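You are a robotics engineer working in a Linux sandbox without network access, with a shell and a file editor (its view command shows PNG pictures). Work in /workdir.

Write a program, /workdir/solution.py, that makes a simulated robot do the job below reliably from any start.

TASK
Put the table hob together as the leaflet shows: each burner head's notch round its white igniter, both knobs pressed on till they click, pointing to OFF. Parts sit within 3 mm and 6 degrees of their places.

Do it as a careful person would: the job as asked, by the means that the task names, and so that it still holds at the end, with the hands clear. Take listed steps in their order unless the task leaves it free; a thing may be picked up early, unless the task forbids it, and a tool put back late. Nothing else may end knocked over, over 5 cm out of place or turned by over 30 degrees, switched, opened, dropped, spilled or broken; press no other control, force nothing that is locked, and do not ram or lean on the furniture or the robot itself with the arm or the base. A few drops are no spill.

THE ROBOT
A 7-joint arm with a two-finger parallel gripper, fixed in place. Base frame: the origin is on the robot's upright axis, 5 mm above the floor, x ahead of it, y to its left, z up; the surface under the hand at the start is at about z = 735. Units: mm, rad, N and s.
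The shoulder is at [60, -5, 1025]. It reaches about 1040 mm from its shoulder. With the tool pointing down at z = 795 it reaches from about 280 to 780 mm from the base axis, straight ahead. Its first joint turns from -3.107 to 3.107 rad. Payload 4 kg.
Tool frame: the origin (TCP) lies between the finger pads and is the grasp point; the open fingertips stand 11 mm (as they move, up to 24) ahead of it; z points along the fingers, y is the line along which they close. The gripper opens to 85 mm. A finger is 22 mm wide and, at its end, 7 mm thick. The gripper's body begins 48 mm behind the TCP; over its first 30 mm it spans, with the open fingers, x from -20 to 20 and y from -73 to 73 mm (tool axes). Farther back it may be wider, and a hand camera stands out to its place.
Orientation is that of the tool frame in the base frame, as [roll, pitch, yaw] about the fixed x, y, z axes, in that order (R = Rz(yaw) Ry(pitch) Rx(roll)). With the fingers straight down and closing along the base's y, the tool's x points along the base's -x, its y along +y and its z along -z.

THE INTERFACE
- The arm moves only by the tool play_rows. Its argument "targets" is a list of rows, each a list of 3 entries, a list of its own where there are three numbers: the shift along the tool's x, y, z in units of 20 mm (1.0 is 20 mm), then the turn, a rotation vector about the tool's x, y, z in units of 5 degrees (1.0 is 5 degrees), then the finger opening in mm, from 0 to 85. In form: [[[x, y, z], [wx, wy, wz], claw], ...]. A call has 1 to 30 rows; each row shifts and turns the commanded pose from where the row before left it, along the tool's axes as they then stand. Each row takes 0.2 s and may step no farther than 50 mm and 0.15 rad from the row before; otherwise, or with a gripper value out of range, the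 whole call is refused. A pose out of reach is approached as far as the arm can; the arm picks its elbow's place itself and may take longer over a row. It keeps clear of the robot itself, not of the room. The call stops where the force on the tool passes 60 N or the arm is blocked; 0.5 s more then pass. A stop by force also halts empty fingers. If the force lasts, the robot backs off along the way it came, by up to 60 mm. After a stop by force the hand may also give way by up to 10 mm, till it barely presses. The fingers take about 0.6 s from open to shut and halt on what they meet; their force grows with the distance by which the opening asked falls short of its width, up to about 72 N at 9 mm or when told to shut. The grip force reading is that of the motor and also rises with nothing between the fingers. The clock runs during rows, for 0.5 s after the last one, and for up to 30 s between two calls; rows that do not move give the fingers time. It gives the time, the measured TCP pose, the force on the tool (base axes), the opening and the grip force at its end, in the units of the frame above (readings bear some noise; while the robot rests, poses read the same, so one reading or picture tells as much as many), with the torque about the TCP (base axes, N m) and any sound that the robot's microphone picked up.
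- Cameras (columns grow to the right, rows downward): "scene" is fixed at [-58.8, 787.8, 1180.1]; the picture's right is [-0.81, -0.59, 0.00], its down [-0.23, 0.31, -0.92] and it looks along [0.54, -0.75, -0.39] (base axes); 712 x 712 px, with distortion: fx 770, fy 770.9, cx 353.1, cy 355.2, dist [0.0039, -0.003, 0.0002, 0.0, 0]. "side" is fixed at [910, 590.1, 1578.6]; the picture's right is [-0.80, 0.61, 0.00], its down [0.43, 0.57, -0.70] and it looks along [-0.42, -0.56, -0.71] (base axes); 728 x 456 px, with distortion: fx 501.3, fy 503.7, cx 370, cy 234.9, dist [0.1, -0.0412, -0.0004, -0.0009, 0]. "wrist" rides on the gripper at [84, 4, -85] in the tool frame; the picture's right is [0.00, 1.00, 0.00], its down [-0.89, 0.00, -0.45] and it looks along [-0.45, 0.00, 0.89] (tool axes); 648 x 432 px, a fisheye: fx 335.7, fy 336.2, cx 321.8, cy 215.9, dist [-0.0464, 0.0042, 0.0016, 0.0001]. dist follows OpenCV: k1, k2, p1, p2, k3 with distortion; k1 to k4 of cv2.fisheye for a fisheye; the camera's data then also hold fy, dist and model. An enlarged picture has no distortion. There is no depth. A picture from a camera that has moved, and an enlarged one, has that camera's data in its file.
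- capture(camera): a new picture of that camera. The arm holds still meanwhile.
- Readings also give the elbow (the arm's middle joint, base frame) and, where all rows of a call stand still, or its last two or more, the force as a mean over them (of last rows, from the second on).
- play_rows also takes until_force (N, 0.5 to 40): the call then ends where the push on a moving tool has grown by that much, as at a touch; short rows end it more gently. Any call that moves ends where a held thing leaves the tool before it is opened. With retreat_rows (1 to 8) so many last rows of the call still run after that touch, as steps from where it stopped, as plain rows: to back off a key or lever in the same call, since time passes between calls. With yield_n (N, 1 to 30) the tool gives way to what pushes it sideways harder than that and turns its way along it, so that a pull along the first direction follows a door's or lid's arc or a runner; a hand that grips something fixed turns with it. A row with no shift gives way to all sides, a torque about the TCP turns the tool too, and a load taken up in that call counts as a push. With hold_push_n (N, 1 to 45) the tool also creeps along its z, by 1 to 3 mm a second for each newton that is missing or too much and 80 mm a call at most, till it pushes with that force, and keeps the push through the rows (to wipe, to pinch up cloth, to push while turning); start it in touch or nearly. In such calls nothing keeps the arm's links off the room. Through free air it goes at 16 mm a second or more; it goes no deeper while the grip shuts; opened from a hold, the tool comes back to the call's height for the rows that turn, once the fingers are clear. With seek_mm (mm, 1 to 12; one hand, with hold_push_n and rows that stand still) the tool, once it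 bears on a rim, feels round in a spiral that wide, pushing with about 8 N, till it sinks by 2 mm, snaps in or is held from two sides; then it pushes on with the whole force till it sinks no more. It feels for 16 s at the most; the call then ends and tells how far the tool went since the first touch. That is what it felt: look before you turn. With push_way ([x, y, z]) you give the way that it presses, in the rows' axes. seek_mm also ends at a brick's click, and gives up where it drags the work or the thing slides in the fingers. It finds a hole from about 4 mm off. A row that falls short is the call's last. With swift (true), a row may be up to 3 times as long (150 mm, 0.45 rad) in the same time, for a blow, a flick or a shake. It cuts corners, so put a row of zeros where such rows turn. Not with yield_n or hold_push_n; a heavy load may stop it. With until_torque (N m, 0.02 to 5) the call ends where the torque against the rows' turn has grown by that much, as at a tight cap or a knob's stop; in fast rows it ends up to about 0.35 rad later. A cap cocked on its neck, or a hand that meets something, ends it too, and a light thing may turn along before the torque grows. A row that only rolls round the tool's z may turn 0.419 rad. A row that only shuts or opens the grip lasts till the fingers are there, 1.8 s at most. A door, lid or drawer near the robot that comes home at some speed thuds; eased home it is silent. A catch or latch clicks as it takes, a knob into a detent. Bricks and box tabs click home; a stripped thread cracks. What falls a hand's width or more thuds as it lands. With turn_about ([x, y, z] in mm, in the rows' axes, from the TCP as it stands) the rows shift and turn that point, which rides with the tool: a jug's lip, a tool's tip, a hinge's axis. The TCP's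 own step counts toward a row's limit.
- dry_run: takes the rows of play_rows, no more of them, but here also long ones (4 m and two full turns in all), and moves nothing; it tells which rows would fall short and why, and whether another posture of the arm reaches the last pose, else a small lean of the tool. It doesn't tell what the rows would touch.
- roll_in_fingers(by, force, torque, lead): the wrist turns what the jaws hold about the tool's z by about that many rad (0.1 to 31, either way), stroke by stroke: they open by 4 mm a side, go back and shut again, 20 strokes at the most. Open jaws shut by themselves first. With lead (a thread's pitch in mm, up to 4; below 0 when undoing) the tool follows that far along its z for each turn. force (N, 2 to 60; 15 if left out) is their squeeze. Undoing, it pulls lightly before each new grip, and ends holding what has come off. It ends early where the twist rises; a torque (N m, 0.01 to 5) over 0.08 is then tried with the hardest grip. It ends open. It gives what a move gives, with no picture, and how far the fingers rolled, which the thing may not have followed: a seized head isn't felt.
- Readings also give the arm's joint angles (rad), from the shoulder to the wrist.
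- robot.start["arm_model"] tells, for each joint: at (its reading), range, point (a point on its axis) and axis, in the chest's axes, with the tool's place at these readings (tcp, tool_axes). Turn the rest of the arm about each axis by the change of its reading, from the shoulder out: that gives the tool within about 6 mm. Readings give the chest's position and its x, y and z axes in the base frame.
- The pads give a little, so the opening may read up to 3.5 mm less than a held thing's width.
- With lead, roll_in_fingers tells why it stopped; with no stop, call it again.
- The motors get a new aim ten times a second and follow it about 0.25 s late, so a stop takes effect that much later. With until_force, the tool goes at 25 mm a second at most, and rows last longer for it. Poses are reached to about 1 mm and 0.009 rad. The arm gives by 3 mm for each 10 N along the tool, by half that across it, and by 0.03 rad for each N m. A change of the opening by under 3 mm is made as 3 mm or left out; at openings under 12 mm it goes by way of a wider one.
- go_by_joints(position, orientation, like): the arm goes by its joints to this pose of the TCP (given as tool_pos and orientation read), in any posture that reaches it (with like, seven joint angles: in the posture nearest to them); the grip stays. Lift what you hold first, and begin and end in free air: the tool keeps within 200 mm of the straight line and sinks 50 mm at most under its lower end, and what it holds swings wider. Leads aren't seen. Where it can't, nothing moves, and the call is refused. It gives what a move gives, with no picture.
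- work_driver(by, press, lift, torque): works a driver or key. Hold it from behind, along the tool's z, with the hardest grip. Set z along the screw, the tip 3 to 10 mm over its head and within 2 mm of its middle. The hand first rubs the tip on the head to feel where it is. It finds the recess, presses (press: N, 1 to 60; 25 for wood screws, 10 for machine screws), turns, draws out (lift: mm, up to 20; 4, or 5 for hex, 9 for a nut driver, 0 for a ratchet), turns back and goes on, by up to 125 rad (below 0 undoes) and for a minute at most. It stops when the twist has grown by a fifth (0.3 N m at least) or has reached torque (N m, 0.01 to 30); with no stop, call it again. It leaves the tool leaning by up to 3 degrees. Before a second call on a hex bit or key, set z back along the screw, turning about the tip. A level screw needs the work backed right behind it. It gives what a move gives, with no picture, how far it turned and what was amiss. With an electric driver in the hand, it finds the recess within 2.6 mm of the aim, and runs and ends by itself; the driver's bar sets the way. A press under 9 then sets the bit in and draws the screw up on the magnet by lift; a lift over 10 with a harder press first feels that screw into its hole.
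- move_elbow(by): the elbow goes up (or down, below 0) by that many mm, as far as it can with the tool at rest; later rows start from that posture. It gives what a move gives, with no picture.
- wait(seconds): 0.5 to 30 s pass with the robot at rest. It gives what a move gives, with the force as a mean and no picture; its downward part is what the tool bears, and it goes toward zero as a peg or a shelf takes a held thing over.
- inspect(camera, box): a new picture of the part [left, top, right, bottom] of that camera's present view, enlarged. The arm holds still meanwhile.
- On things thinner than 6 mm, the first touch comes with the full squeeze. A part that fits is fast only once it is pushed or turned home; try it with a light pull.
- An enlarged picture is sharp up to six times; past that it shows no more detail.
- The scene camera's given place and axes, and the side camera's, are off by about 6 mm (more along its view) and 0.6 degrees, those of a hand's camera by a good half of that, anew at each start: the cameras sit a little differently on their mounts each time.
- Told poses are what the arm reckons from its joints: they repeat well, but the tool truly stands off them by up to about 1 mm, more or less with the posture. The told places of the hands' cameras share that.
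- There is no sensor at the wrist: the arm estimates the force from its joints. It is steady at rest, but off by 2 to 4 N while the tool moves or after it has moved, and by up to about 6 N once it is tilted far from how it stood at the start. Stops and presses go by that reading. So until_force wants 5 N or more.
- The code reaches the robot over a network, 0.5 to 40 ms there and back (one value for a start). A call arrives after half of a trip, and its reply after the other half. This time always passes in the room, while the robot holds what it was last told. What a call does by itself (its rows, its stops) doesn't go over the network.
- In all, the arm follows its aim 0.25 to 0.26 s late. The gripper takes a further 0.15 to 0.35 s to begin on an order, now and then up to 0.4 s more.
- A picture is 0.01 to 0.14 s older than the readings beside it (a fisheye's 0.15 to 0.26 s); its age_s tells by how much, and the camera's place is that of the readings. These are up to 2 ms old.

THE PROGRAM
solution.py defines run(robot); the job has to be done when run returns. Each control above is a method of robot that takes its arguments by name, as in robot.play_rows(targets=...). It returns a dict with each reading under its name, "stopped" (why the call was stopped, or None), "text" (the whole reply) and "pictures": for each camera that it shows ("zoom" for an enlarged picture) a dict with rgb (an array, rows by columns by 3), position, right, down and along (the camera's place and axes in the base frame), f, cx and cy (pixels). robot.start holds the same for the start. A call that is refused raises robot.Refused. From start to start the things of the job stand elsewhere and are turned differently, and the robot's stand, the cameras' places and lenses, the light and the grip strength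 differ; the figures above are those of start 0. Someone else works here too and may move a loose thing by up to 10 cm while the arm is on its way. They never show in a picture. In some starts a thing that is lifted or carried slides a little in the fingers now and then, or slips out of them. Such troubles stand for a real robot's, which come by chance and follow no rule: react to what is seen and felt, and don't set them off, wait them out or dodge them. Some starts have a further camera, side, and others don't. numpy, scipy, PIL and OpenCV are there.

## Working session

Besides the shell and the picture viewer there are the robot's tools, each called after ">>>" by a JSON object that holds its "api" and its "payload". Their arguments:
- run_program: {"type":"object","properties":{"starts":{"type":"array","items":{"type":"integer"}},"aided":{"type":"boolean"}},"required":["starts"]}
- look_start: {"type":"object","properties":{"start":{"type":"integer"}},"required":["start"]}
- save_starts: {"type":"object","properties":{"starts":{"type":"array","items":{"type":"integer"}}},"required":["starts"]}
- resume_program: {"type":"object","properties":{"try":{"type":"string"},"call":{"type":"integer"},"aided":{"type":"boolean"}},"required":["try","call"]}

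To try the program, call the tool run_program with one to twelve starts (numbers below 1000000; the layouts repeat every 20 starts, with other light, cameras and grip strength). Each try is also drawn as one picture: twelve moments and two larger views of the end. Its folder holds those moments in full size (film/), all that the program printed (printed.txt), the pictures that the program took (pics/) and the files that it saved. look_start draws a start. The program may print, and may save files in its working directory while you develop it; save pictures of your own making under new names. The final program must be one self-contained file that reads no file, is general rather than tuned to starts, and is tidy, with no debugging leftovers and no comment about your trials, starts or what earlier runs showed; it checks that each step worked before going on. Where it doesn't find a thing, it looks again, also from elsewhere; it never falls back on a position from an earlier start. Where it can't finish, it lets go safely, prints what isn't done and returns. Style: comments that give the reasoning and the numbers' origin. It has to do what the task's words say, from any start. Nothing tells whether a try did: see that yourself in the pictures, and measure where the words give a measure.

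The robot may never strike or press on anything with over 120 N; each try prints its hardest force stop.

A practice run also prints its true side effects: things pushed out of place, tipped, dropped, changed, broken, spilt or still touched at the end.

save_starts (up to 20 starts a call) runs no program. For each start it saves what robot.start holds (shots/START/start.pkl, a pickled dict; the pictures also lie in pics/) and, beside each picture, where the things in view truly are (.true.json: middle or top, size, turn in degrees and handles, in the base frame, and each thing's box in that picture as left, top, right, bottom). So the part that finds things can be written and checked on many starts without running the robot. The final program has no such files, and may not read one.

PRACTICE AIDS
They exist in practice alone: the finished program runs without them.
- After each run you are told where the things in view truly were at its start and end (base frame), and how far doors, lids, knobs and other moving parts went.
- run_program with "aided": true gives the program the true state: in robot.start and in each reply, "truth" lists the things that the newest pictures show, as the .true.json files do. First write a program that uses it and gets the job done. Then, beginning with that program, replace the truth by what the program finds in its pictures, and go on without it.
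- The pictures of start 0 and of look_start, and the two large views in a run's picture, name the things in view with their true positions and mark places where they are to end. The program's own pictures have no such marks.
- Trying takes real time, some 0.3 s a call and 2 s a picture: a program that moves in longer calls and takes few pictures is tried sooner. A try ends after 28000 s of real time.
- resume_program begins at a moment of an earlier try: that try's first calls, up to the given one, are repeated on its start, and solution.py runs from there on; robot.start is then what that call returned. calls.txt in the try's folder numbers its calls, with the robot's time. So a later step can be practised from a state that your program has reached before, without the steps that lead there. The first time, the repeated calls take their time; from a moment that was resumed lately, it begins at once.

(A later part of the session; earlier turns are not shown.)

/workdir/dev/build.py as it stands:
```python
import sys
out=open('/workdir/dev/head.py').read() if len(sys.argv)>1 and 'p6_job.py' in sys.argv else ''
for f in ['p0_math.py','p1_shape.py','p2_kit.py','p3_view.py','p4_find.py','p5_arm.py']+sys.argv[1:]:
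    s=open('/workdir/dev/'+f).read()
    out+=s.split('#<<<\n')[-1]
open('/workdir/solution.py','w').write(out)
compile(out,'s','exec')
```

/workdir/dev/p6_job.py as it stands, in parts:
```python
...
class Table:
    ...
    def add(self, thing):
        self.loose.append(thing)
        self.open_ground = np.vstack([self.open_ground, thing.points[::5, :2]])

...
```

```bash
cd /workdir/dev; python3 build.py p6_job.py; cd ..; awk 'length>110' solution.py; python3 - <<'E'
import ast,re
src=open('/workdir/solution.py').read(); t=ast.parse(src); names=set()
for n in ast.walk(t):
    if isinstance(n,(ast.FunctionDef,ast.ClassDef)): names.add(n.name)
for n in t.body:
    if isinstance(n,ast.Assign):
        names|={x.id for x in ast.walk(n) if isinstance(x,ast.Name) and isinstance(x.ctx,ast.Store)}
print([n for n in names if len(re.findall(r'\b'+n+r'\b',src))<2])
E
grep -n "open(\|pickle\|truth\|imwrite\|HARNESS" solution.py; cp solution.py dev/final_b.py; sed -n '/def recover/,/# --- placing/p;/def fit_part/,/def leave/p' solution.py
```

```text
[]
    def recover(self, shape):
        """Finds a stray part and stands it up; one that lies on its top needs two turns."""
        for _ in range(5):
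            part = self.hunt(shape)
            self.last_seen = part.place
            fallen = shape.tumbles and tilt_of(part.T) > 0.5
            # A cap on a burner is set aside too: it hides the head, and shows poorly on the dark cup.
            x, y, _ = self.table.hob.to_own(part.middle)
            if not (fallen or shape in CAPS and np.hypot(abs(x) - BURNER_X, y) < shape.radius):
                return self.table.add(part)
            with self.attempt("standing a part up"):
                self.turn_up(part)
        raise Trouble("the fallen part could not be stood up")

    # --- placing ---
    def fit_part(self, seat):
        vain_searches = 0
        for tries in range(10):
            with self.attempt(seat.name):
                plan, goal = self.carry(self.pick(seat), seat)
                if seat.shape is KNOB and plan.width > ROUND_SIDE:
                    # Pressed, it would slide through this grip; on its spindle its ridge is free.
                    self.set_down(plan, seat, goal, clicks=False)
                    self.table.add(Thing(KNOB, goal, self.scale))
                    continue
                self.set_down(plan, seat, goal, clicks=seat.shape is KNOB)
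                # Sight errs by up to a fifth of the limits. Heads and supports have play
                # enough to pass those, so for them twice that is kept in hand at first.
                if self.check(seat, 0.6 if tries < 3 and seat.shape in (*HEADS, SUPPORT) else 0.8):
                    return
                raise Trouble("the part does not sit right")
            with self.attempt("the hob"):
                self.find_hob_again()
            if self.table.missing(seat.shape):
                with self.attempt(seat.name):
                    self.recover(seat.shape)
            if self.table.missing(seat.shape):
                vain_searches += 1
                if vain_searches == 3:
                    break
            elif seat.shape in CAPS:    # a cap that falls on its head, or is lifted off it, may turn it
                self.review([seat.guide], 0.8)
        raise Trouble(f"the {seat.name} could not be fitted")

    def review(self, seats, share):
        """Looks at fitted parts once more, and fits anew any that has been disturbed."""
        with self.attempt("the hob"):
            self.find_hob_again()
        for seat in seats:
            if not self.check(seat, share):
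                print(f"{seat.name}: the part has been disturbed")
                self.last_seen = self.table.seat_pose(seat)[:3, 3]
                self.recover(seat.shape)
                self.fit_part(seat)

    def assemble(self):
        self.survey()
        for seat in SEATS:
            self.fit_part(seat)
        # What lies on top could still have been brushed off; the rest is held by its seat.
        # These have passed a closer look, so here the task's whole limits are allowed.
        self.review([seat for seat in SEATS if seat.shape in (SUPPORT, KNOB)], 1.0)

    def leave(self):
```

>>> {"api": "run_program", "payload": {"starts": [90,91,92,93,94,95,96,97,98,99]}}

```text
start 90: the program ran to its end; ended at 842 s after 519 calls; force stops 0; side effects: none; picture: runs/025_start90/film.png
truly, at the start (base frame, mm): table hob middle [538.0, 225.0, 778.0], turned -63.0 degrees; drip dish middle [234.0, 580.0, 754.0], turned 96.0 degrees; large burner head middle [466.0, 463.0, 759.0], turned 18.0 degrees; large burner cap middle [366.0, 446.0, 752.0], turned 22.0 degrees; pan support middle [462.0, 679.0, 771.0], turned 47.0 degrees; drip dish middle [588.0, -220.0, 754.0], turned 130.0 degrees; small burner head middle [753.0, 78.0, 759.0], turned -141.0 degrees; small burner cap middle [522.0, -73.0, 752.0], turned 155.0 degrees; pan support middle [788.0, -64.0, 774.0], turned 100.0 degrees; hob knob middle [287.0, 435.0, 759.0], turned -36.0 degrees; hob knob middle [585.0, -16.0, 759.0], turned 20.0 degrees; parts board middle [356.0, 529.0, 742.0], turned -72.0 degrees
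truly, at the end (base frame, mm): table hob middle [538.0, 225.0, 778.0], turned -63.0 degrees; drip dish middle [514.0, 309.0, 802.0], turned 78.0 degrees; large burner head middle [514.0, 308.0, 815.0], turned -62.0 degrees; large burner cap middle [514.0, 308.0, 827.0], turned 49.0 degrees; pan support middle [515.0, 309.0, 822.0], turned -63.0 degrees; drip dish middle [592.0, 157.0, 802.0], turned 156.0 degrees; small burner head middle [593.0, 158.0, 815.0], turned -63.0 degrees; small burner cap middle [593.0, 157.0, 827.0], turned -134.0 degrees; pan support middle [592.0, 158.0, 822.0], turned 117.0 degrees; hob knob middle [440.0, 218.0, 810.0], turned -63.0 degrees; hob knob middle [476.0, 149.0, 810.0], turned -64.0 degrees
The hob is put together.

start 91: the program ran to its end; ended at 1102 s after 659 calls; force stops 0; side effects: none; picture: runs/025_start91/film.png
truly, at the start (base frame, mm): table hob middle [441.0, 79.0, 769.0], turned -64.0 degrees; drip dish middle [267.0, 426.0, 746.0], turned 157.0 degrees; large burner head middle [538.0, 395.0, 751.0], turned 152.0 degrees; large burner cap middle [421.0, 312.0, 744.0], turned -55.0 degrees; pan support middle [439.0, 535.0, 765.0], turned -7.0 degrees; drip dish middle [522.0, -347.0, 746.0], turned 49.0 degrees; small burner head middle [686.0, -111.0, 751.0], turned -104.0 degrees; small burner cap middle [581.0, -110.0, 744.0], turned 91.0 degrees; pan support middle [752.0, -249.0, 763.0], turned -25.0 degrees; hob knob middle [306.0, 290.0, 751.0], turned -41.0 degrees; hob knob middle [434.0, -212.0, 751.0], turned 97.0 degrees; parts board middle [584.0, -221.0, 735.0], turned -64.0 degrees; table hob leaflet middle [803.0, 130.0, 859.0], turned -66.0 degrees
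truly, at the end (base frame, mm): table hob middle [441.0, 79.0, 769.0], turned -64.0 degrees; drip dish middle [422.0, 159.0, 792.0], turned 115.0 degrees; large burner head middle [421.0, 160.0, 804.0], turned -64.0 degrees; large burner cap middle [421.0, 160.0, 816.0], turned -161.0 degrees; pan support middle [423.0, 159.0, 811.0], turned 26.0 degrees; drip dish middle [492.0, 13.0, 792.0], turned 75.0 degrees; small burner head middle [492.0, 14.0, 804.0], turned -64.0 degrees; small burner cap middle [492.0, 14.0, 816.0], turned 70.0 degrees; pan support middle [493.0, 13.0, 811.0], turned 26.0 degrees; hob knob middle [348.0, 75.0, 799.0], turned -64.0 degrees; hob knob middle [380.0, 8.0, 799.0], turned -64.0 degrees
left drip dish: the arm was stopped (stopped in row 11: the held thing left the tool; the commanded pose is now the measured one)
right knob: the part is no longer where it was
The hob is put together.

start 92: the program ran to its end; ended at 1190 s after 730 calls; force stops 0; side effects: none; picture: runs/025_start92/film.png
truly, at the start (base frame, mm): table hob middle [371.0, 295.0, 775.0], turned -27.0 degrees; drip dish middle [-15.0, 484.0, 753.0], turned -174.0 degrees; large burner head middle [243.0, 623.0, 758.0], turned 139.0 degrees; large burner cap middle [139.0, 483.0, 751.0], turned 80.0 degrees; pan support middle [80.0, 625.0, 772.0], turned 118.0 degrees; drip dish middle [653.0, -3.0, 753.0], turned 124.0 degrees; small burner head middle [650.0, 281.0, 758.0], turned 178.0 degrees; small burner cap middle [528.0, 134.0, 751.0], turned -96.0 degrees; pan support middle [753.0, 156.0, 772.0], turned -104.0 degrees; hob knob middle [71.0, 387.0, 758.0], turned -119.0 degrees; hob knob middle [549.0, 31.0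, 758.0], turned -105.0 degrees; parts board middle [651.0, 124.0, 742.0], turned -31.0 degrees
truly, at the end (base frame, mm): table hob middle [371.0, 295.0, 775.0], turned -27.0 degrees; drip dish middle [305.0, 347.0, 799.0], turned 155.0 degrees; large burner head middle [306.0, 347.0, 811.0], turned -27.0 degrees; large burner cap middle [307.0, 347.0, 823.0], turned 151.0 degrees; pan support middle [305.0, 347.0, 818.0], turned 63.0 degrees; drip dish middle [451.0, 273.0, 799.0], turned 145.0 degrees; small burner head middle [452.0, 274.0, 811.0], turned -27.0 degrees; small burner cap middle [452.0, 274.0, 823.0], turned 56.0 degrees; pan support middle [451.0, 273.0, 818.0], turned -116.0 degrees; hob knob middle [299.0, 235.0, 806.0], turned -27.0 degrees; hob knob middle [365.0, 202.0, 806.0], turned -27.0 degrees
large burner cap: the arm was stopped (stopped in row 3: the held thing left the tool; the commanded pose is now the measured one)
large burner cap: the arm was stopped (stopped in row 3: the held thing left the tool; the commanded pose is now the measured one)
The hob is put together.

start 93: the program ran to its end; ended at 867 s after 538 calls; force stops 0; side effects: none; picture: runs/025_start93/film.png
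truly, at the start (base frame, mm): table hob middle [437.0, 136.0, 777.0], turned -57.0 degrees; drip dish middle [208.0, 454.0, 751.0], turned -104.0 degrees; large burner head middle [455.0, 429.0, 757.0], turned 70.0 degrees; large burner cap middle [344.0, 377.0, 749.0], turned 55.0 degrees; pan support middle [357.0, 596.0, 770.0], turned 5.0 degrees; drip dish middle [534.0, -276.0, 751.0], turned -39.0 degrees; small burner head middle [709.0, 24.0, 749.0], turned 128.0 degrees; small burner cap middle [533.0, -109.0, 749.0], turned -100.0 degrees; pan support middle [691.0, -188.0, 772.0], turned -154.0 degrees; hob knob middle [208.0, 307.0, 753.0], turned -33.0 degrees; hob knob middle [431.0, -142.0, 748.0], turned 163.0 degrees; parts board middle [631.0, -170.0, 740.0], turned -65.0 degrees
truly, at the end (base frame, mm): table hob middle [437.0, 136.0, 777.0], turned -57.0 degrees; drip dish middle [404.0, 220.0, 802.0], turned -162.0 degrees; large burner head middle [404.0, 221.0, 816.0], turned -57.0 degrees; large burner cap middle [405.0, 221.0, 828.0], turned -2.0 degrees; pan support middle [404.0, 220.0, 823.0], turned -57.0 degrees; drip dish middle [501.0, 71.0, 802.0], turned -6.0 degrees; small burner head middle [500.0, 71.0, 816.0], turned -57.0 degrees; small burner cap middle [501.0, 70.0, 828.0], turned 22.0 degrees; pan support middle [500.0, 72.0, 823.0], turned -147.0 degrees; hob knob middle [336.0, 119.0, 810.0], turned -57.0 degrees; hob knob middle [380.0, 51.0, 810.0], turned -58.0 degrees
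The hob is put together.

start 94: the program ran to its end; ended at 847 s after 523 calls; force stops 0; side effects: none; picture: runs/025_start94/film.png
truly, at the start (base frame, mm): table hob middle [477.0, 187.0, 778.0], turned -56.0 degrees; drip dish middle [188.0, 399.0, 752.0], turned 79.0 degrees; large burner head middle [407.0, 420.0, 758.0], turned -109.0 degrees; large burner cap middle [310.0, 377.0, 751.0], turned -138.0 degrees; pan support middle [368.0, 636.0, 771.0], turned 82.0 degrees; drip dish middle [616.0, -277.0, 752.0], turned 99.0 degrees; small burner head middle [702.0, 44.0, 758.0], turned 166.0 degrees; small burner cap middle [561.0, -127.0, 751.0], turned -137.0 degrees; pan support middle [801.0, -103.0, 774.0], turned -151.0 degrees; hob knob middle [243.0, 563.0, 758.0], turned 114.0 degrees; hob knob middle [481.0, -147.0, 758.0], turned 25.0 degrees; parts board middle [279.0, 458.0, 741.0], turned -57.0 degrees; table hob leaflet middle [721.0, 401.0, 867.0], turned -41.0 degrees
truly, at the end (base frame, mm): table hob middle [477.0, 187.0, 778.0], turned -56.0 degrees; drip dish middle [444.0, 271.0, 803.0], turned 25.0 degrees; large burner head middle [443.0, 271.0, 817.0], turned -56.0 degrees; large burner cap middle [443.0, 271.0, 829.0], turned 165.0 degrees; pan support middle [444.0, 271.0, 824.0], turned 124.0 degrees; drip dish middle [542.0, 124.0, 803.0], turned 133.0 degrees; small burner head middle [541.0, 123.0, 817.0], turned -57.0 degrees; small burner cap middle [542.0, 123.0, 829.0], turned -148.0 degrees; pan support middle [542.0, 124.0, 824.0], turned -146.0 degrees; hob knob middle [422.0, 101.0, 811.0], turned -56.0 degrees; hob knob middle [377.0, 168.0, 811.0], turned -56.0 degrees
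The hob is put together.

start 95: the program ran to its end; ended at 923 s after 564 calls; force stops 0; side effects: none; picture: runs/025_start95/film.png
truly, at the start (base frame, mm): table hob middle [459.0, 264.0, 778.0], turned -48.0 degrees; drip dish middle [80.0, 466.0, 754.0], turned -144.0 degrees; large burner head middle [371.0, 522.0, 760.0], turned 168.0 degrees; large burner cap middle [277.0, 448.0, 753.0], turned 58.0 degrees; pan support middle [219.0, 664.0, 774.0], turned 82.0 degrees; drip dish middle [662.0, -135.0, 754.0], turned 140.0 degrees; small burner head middle [696.0, 159.0, 760.0], turned -19.0 degrees; small burner cap middle [665.0, 59.0, 753.0], turned 22.0 degrees; pan support middle [862.0, 45.0, 772.0], turned -129.0 degrees; hob knob middle [242.0, 385.0, 759.0], turned -48.0 degrees; hob knob middle [518.0, -43.0, 759.0], turned -149.0 degrees; parts board middle [675.0, 6.0, 743.0], turned -53.0 degrees
truly, at the end (base frame, mm): table hob middle [459.0, 264.0, 778.0], turned -48.0 degrees; drip dish middle [414.0, 338.0, 802.0], turned 168.0 degrees; large burner head middle [415.0, 337.0, 815.0], turned -47.0 degrees; large burner cap middle [415.0, 337.0, 827.0], turned 100.0 degrees; pan support middle [415.0, 338.0, 822.0], turned -47.0 degrees; drip dish middle [528.0, 212.0, 802.0], turned -179.0 degrees; small burner head middle [528.0, 214.0, 815.0], turned -47.0 degrees; small burner cap middle [527.0, 213.0, 827.0], turned 65.0 degrees; pan support middle [528.0, 213.0, 822.0], turned -47.0 degrees; hob knob middle [367.0, 232.0, 810.0], turned -48.0 degrees; hob knob middle [419.0, 176.0, 810.0], turned -47.0 degrees
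The hob is put together.

start 96: the program ran to its end; ended at 896 s after 552 calls; force stops 0; side effects: none; picture: runs/025_start96/film.png
truly, at the start (base frame, mm): table hob middle [456.0, -58.0, 786.0], turned -91.0 degrees; drip dish middle [417.0, 375.0, 759.0], turned 78.0 degrees; large burner head middle [613.0, 249.0, 765.0], turned -50.0 degrees; large burner cap middle [461.0, 224.0, 757.0], turned 85.0 degrees; pan support middle [598.0, 400.0, 778.0], turned 4.0 degrees; drip dish middle [337.0, -459.0, 759.0], turned -57.0 degrees; small burner head middle [598.0, -283.0, 765.0], turned 97.0 degrees; small burner cap middle [457.0, -305.0, 757.0], turned -35.0 degrees; pan support middle [567.0, -432.0, 781.0], turned 14.0 degrees; hob knob middle [323.0, 238.0, 764.0], turned -77.0 degrees; hob knob middle [402.0, -302.0, 764.0], turned 11.0 degrees; parts board middle [460.0, 285.0, 746.0], turned -92.0 degrees
truly, at the end (base frame, mm): table hob middle [456.0, -58.0, 786.0], turned -91.0 degrees; drip dish middle [477.0, 35.0, 812.0], turned 33.0 degrees; large burner head middle [476.0, 36.0, 827.0], turned -91.0 degrees; large burner cap middle [477.0, 36.0, 841.0], turned 84.0 degrees; pan support middle [477.0, 35.0, 835.0], turned -1.0 degrees; drip dish middle [475.0, -153.0, 812.0], turned -12.0 degrees; small burner head middle [475.0, -153.0, 827.0], turned -91.0 degrees; small burner cap middle [475.0, -153.0, 841.0], turned 10.0 degrees; pan support middle [475.0, -152.0, 835.0], turned 0.0 degrees; hob knob middle [357.0, -14.0, 821.0], turned -91.0 degrees; hob knob middle [356.0, -100.0, 821.0], turned -91.0 degrees
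The hob is put together.

start 97: the program ran to its end; ended at 886 s after 544 calls; force stops 0; side effects: none; picture: runs/025_start97/film.png
truly, at the start (base frame, mm): table hob middle [357.0, 316.0, 777.0], turned -46.0 degrees; drip dish middle [-44.0, 535.0, 753.0], turned -19.0 degrees; large burner head middle [301.0, 646.0, 759.0], turned 41.0 degrees; large burner cap middle [181.0, 535.0, 751.0], turned 149.0 degrees; pan support middle [97.0, 719.0, 773.0], turned -140.0 degrees; drip dish middle [671.0, -38.0, 753.0], turned -128.0 degrees; small burner head middle [636.0, 279.0, 759.0], turned -92.0 degrees; small burner cap middle [567.0, 196.0, 751.0], turned 139.0 degrees; pan support middle [784.0, 248.0, 773.0], turned -89.0 degrees; hob knob middle [119.0, 437.0, 758.0], turned -81.0 degrees; hob knob middle [561.0, 55.0, 758.0], turned -151.0 degrees; parts board middle [125.0, 579.0, 742.0], turned -31.0 degrees
truly, at the end (base frame, mm): table hob middle [357.0, 316.0, 777.0], turned -46.0 degrees; drip dish middle [312.0, 389.0, 801.0], turned -66.0 degrees; large burner head middle [312.0, 388.0, 814.0], turned -47.0 degrees; large burner cap middle [311.0, 388.0, 825.0], turned 103.0 degrees; pan support middle [312.0, 389.0, 820.0], turned -136.0 degrees; drip dish middle [427.0, 268.0, 801.0], turned -129.0 degrees; small burner head middle [427.0, 267.0, 814.0], turned -47.0 degrees; small burner cap middle [427.0, 267.0, 825.0], turned -133.0 degrees; pan support middle [427.0, 268.0, 820.0], turned -46.0 degrees; hob knob middle [267.0, 282.0, 808.0], turned -46.0 degrees; hob knob middle [320.0, 227.0, 808.0], turned -46.0 degrees
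The hob is put together.

start 98: the program ran to its end; ended at 1170 s after 687 calls; force stops 0; side effects: none; picture: runs/025_start98/film.png
truly, at the start (base frame, mm): table hob middle [488.0, 90.0, 770.0], turned -95.0 degrees; drip dish middle [332.0, 584.0, 744.0], turned 158.0 degrees; large burner head middle [654.0, 347.0, 744.0], turned -1.0 degrees; large burner cap middle [403.0, 372.0, 744.0], turned -33.0 degrees; pan support middle [602.0, 517.0, 764.0], turned 150.0 degrees; drip dish middle [357.0, -380.0, 746.0], turned 115.0 degrees; small burner head middle [690.0, -179.0, 744.0], turned -178.0 degrees; small burner cap middle [443.0, -171.0, 744.0], turned -74.0 degrees; pan support middle [643.0, -334.0, 763.0], turned 25.0 degrees; hob knob middle [284.0, 283.0, 744.0], turned 129.0 degrees; hob knob middle [531.0, -158.0, 751.0], turned 33.0 degrees; parts board middle [468.0, -270.0, 735.0], turned -78.0 degrees
truly, at the end (base frame, mm): table hob middle [488.0, 90.0, 770.0], turned -95.0 degrees; drip dish middle [513.0, 172.0, 794.0], turned 152.0 degrees; large burner head middle [512.0, 172.0, 807.0], turned -96.0 degrees; large burner cap middle [513.0, 173.0, 819.0], turned -83.0 degrees; pan support middle [514.0, 172.0, 814.0], turned 85.0 degrees; drip dish middle [499.0, 6.0, 794.0], turned 167.0 degrees; small burner head middle [498.0, 5.0, 807.0], turned -95.0 degrees; small burner cap middle [499.0, 5.0, 819.0], turned -124.0 degrees; pan support middle [499.0, 5.0, 814.0], turned -5.0 degrees; hob knob middle [403.0, 135.0, 802.0], turned -95.0 degrees; hob knob middle [397.0, 59.0, 802.0], turned -96.0 degrees; table hob leaflet middle [746.0, 94.0, 858.0], turned -83.0 degrees
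right drip dish: the arm was stopped (stopped in row 6: the held thing left the tool; the commanded pose is now the measured one)
The hob is put together.

start 99: the program ran to its end; ended at 881 s after 542 calls; force stops 0; side effects: none; picture: runs/025_start99/film.png
truly, at the start (base frame, mm): table hob middle [423.0, -231.0, 786.0], turned -100.0 degrees; drip dish middle [399.0, 165.0, 761.0], turned -121.0 degrees; large burner head middle [589.0, 17.0, 766.0], turned -63.0 degrees; large burner cap middle [477.0, 53.0, 759.0], turned 68.0 degrees; pan support middle [564.0, 128.0, 782.0], turned -51.0 degrees; drip dish middle [297.0, -673.0, 761.0], turned 49.0 degrees; small burner head middle [556.0, -499.0, 766.0], turned 117.0 degrees; small burner cap middle [361.0, -514.0, 759.0], turned 125.0 degrees; pan support middle [550.0, -679.0, 780.0], turned -71.0 degrees; hob knob middle [352.0, 80.0, 766.0], turned 35.0 degrees; hob knob middle [275.0, -532.0, 766.0], turned -91.0 degrees; parts board middle [411.0, -597.0, 749.0], turned -92.0 degrees
truly, at the end (base frame, mm): table hob middle [423.0, -231.0, 786.0], turned -100.0 degrees; drip dish middle [457.0, -148.0, 811.0], turned -176.0 degrees; large burner head middle [456.0, -147.0, 825.0], turned -100.0 degrees; large burner cap middle [456.0, -147.0, 838.0], turned 58.0 degrees; pan support middle [457.0, -148.0, 832.0], turned -100.0 degrees; drip dish middle [426.0, -322.0, 811.0], turned 40.0 degrees; small burner head middle [425.0, -321.0, 825.0], turned -100.0 degrees; small burner cap middle [425.0, -321.0, 838.0], turned 160.0 degrees; pan support middle [425.0, -323.0, 832.0], turned -10.0 degrees; hob knob middle [338.0, -175.0, 819.0], turned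 -100.0 degrees; hob knob middle [324.0, -254.0, 819.0], turned -100.0 degrees
left knob: the part is no longer where it was
The hob is put together.
```

```bash
cd /workdir; cmp solution.py runs/025_start99/solution.py && echo "solution.py is the file that was run"; python3 - <<'E'
import numpy as np, cv2
# true end poses: hob (x, y, yaw); left dish, head, cap, support; right dish, head, cap, support; knobs
R={90:[(538,225,-63),(514,309),(514,308,-62),(514,308),(515,309,-63),(592,157),(593,158,-63),(593,157),(592,158,117),(440,218,-63),(476,149,-64)],
91:[(441,79,-64),(422,159),(421,160,-64),(421,160),(423,159,26),(492,13),(492,14,-64),(492,14),(493,13,26),(348,75,-64),(380,8,-64)],
92:[(371,295,-27),(305,347),(306,347,-27),(307,347),(305,347,63),(451,273),(452,274,-27),(452,274),(451,273,-116),(299,235,-27),(365,202,-27)],
93:[(437,136,-57),(404,220),(404,221,-57),(405,221),(404,220,-57),(501,71),(500,71,-57),(501,70),(500,72,-147),(336,119,-57),(380,51,-58)],
94:[(477,187,-56),(444,271),(443,271,-56),(443,271),(444,271,124),(542,124),(541,123,-57),(542,123),(542,124,-146),(377,168,-56),(422,101,-56)],
95:[(459,264,-48),(414,338),(415,337,-47),(415,337),(415,338,-47),(528,212),(528,214,-47),(527,213),(528,213,-47),(367,232,-48),(419,176,-47)],
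96:[(456,-58,-91),(477,35),(476,36,-91),(477,36),(477,35,-1),(475,-153),(475,-153,-91),(475,-153),(475,-152,0),(357,-14,-91),(356,-100,-91)],
97:[(357,316,-46),(312,389),(312,388,-47),(311,388),(312,389,-136),(427,268),(427,267,-47),(427,267),(427,268,-46),(267,282,-46),(320,227,-46)],
98:[(488,90,-95),(513,172),(512,172,-96),(513,173),(514,172,85),(499,6),(498,5,-95),(499,5),(499,5,-5),(403,135,-95),(397,59,-96)],
99:[(423,-231,-100),(457,-148),(456,-147,-100),(456,-147),(457,-148,-100),(426,-322),(425,-321,-100),(425,-321),(425,-323,-10),(338,-175,-100),(324,-254,-100)]}
N=np.array([-88]*4+[88]*4+[-40-111j,40-111j]); ims=[]
for s,r in R.items():
    P=np.array([complex(*p[:2]) for p in r[1:]]); k=[1,5,8,9]   # heads and knobs sit on the hob's own studs
    a=np.linalg.lstsq(np.c_[N[k],np.ones(4)],P[k],rcond=None)[0]; e=abs(P-a[0]*N-a[1])
    y=[abs((r[1+i][2]-r[0][2]+p/2)%p-p/2) for i,p in((1,360),(5,360),(3,90),(7,90),(8,360),(9,360))]
    print(s,'worst offset %.1f mm'%e.max(),'worst turn',max(y),'deg')
    im=cv2.imread(f'runs/025_start{s}/film.png')[600:880,740:1160].copy(); cv2.putText(im,str(s),(4,22),0,.8,(0,0,255),2); ims.append(im)
ims+=[0*ims[0]]*2
cv2.imwrite('pics/o.jpg',np.vstack([np.hstack(ims[i:i+3]) for i in range(0,12,3)]))
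E
```

```text
solution.py is the file that was run
90 worst offset 1.2 mm worst turn 1.0 deg
91 worst offset 2.5 mm worst turn 0.0 deg
92 worst offset 1.3 mm worst turn 1.0 deg
93 worst offset 1.3 mm worst turn 1.0 deg
94 worst offset 1.1 mm worst turn 1.0 deg
95 worst offset 1.7 mm worst turn 1.0 deg
96 worst offset 1.3 mm worst turn 1.0 deg
97 worst offset 1.2 mm worst turn 1.0 deg
98 worst offset 2.0 mm worst turn 1.0 deg
99 worst offset 2.1 mm worst turn 0.0 deg
```

View /workdir/pics/o.jpg

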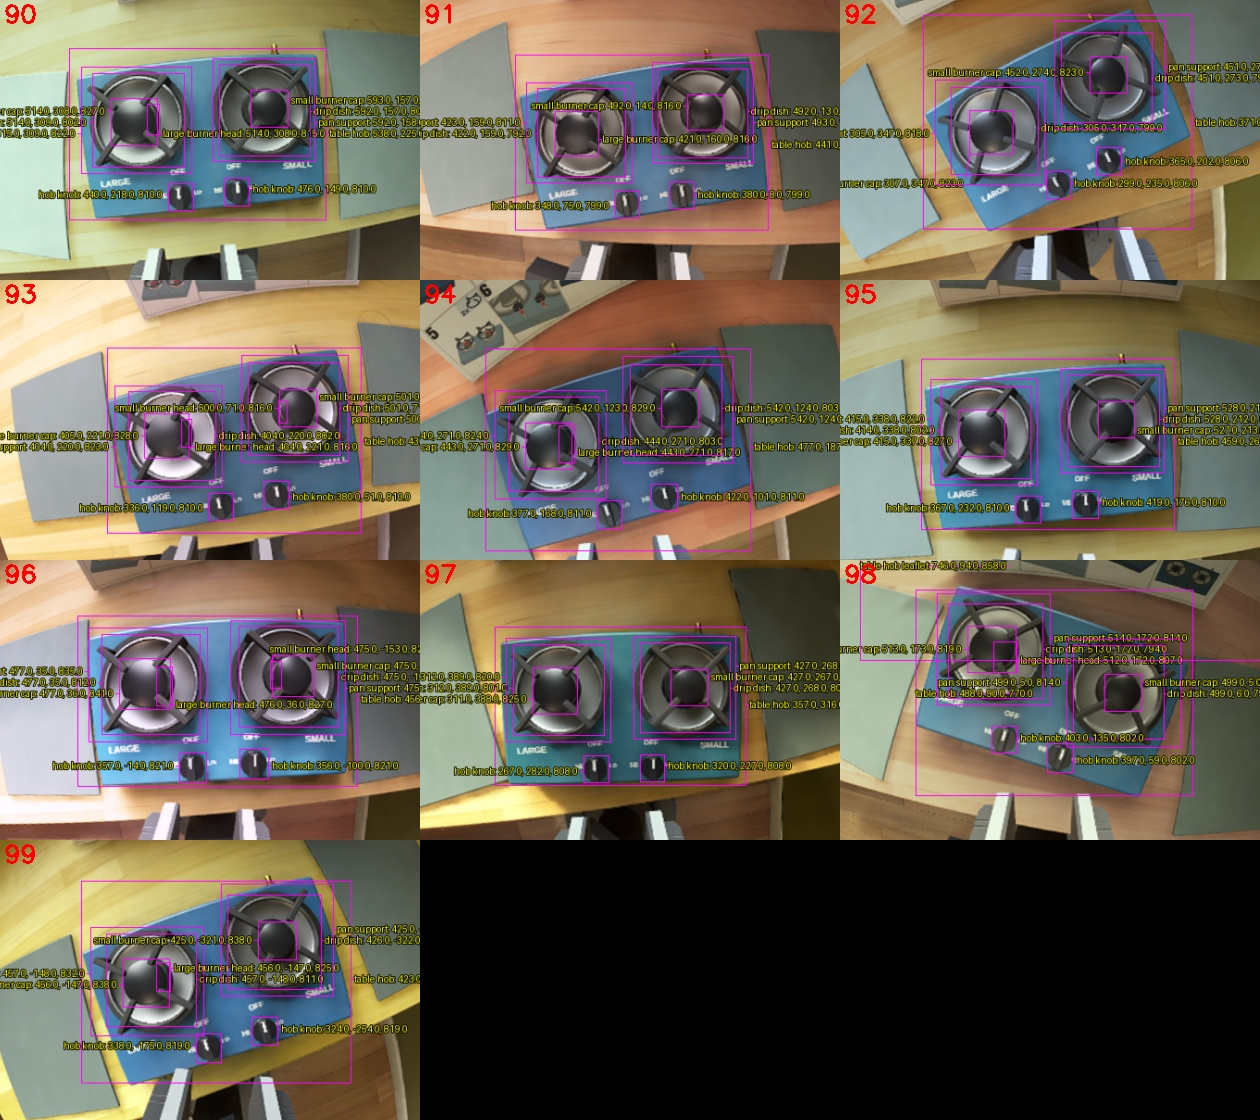

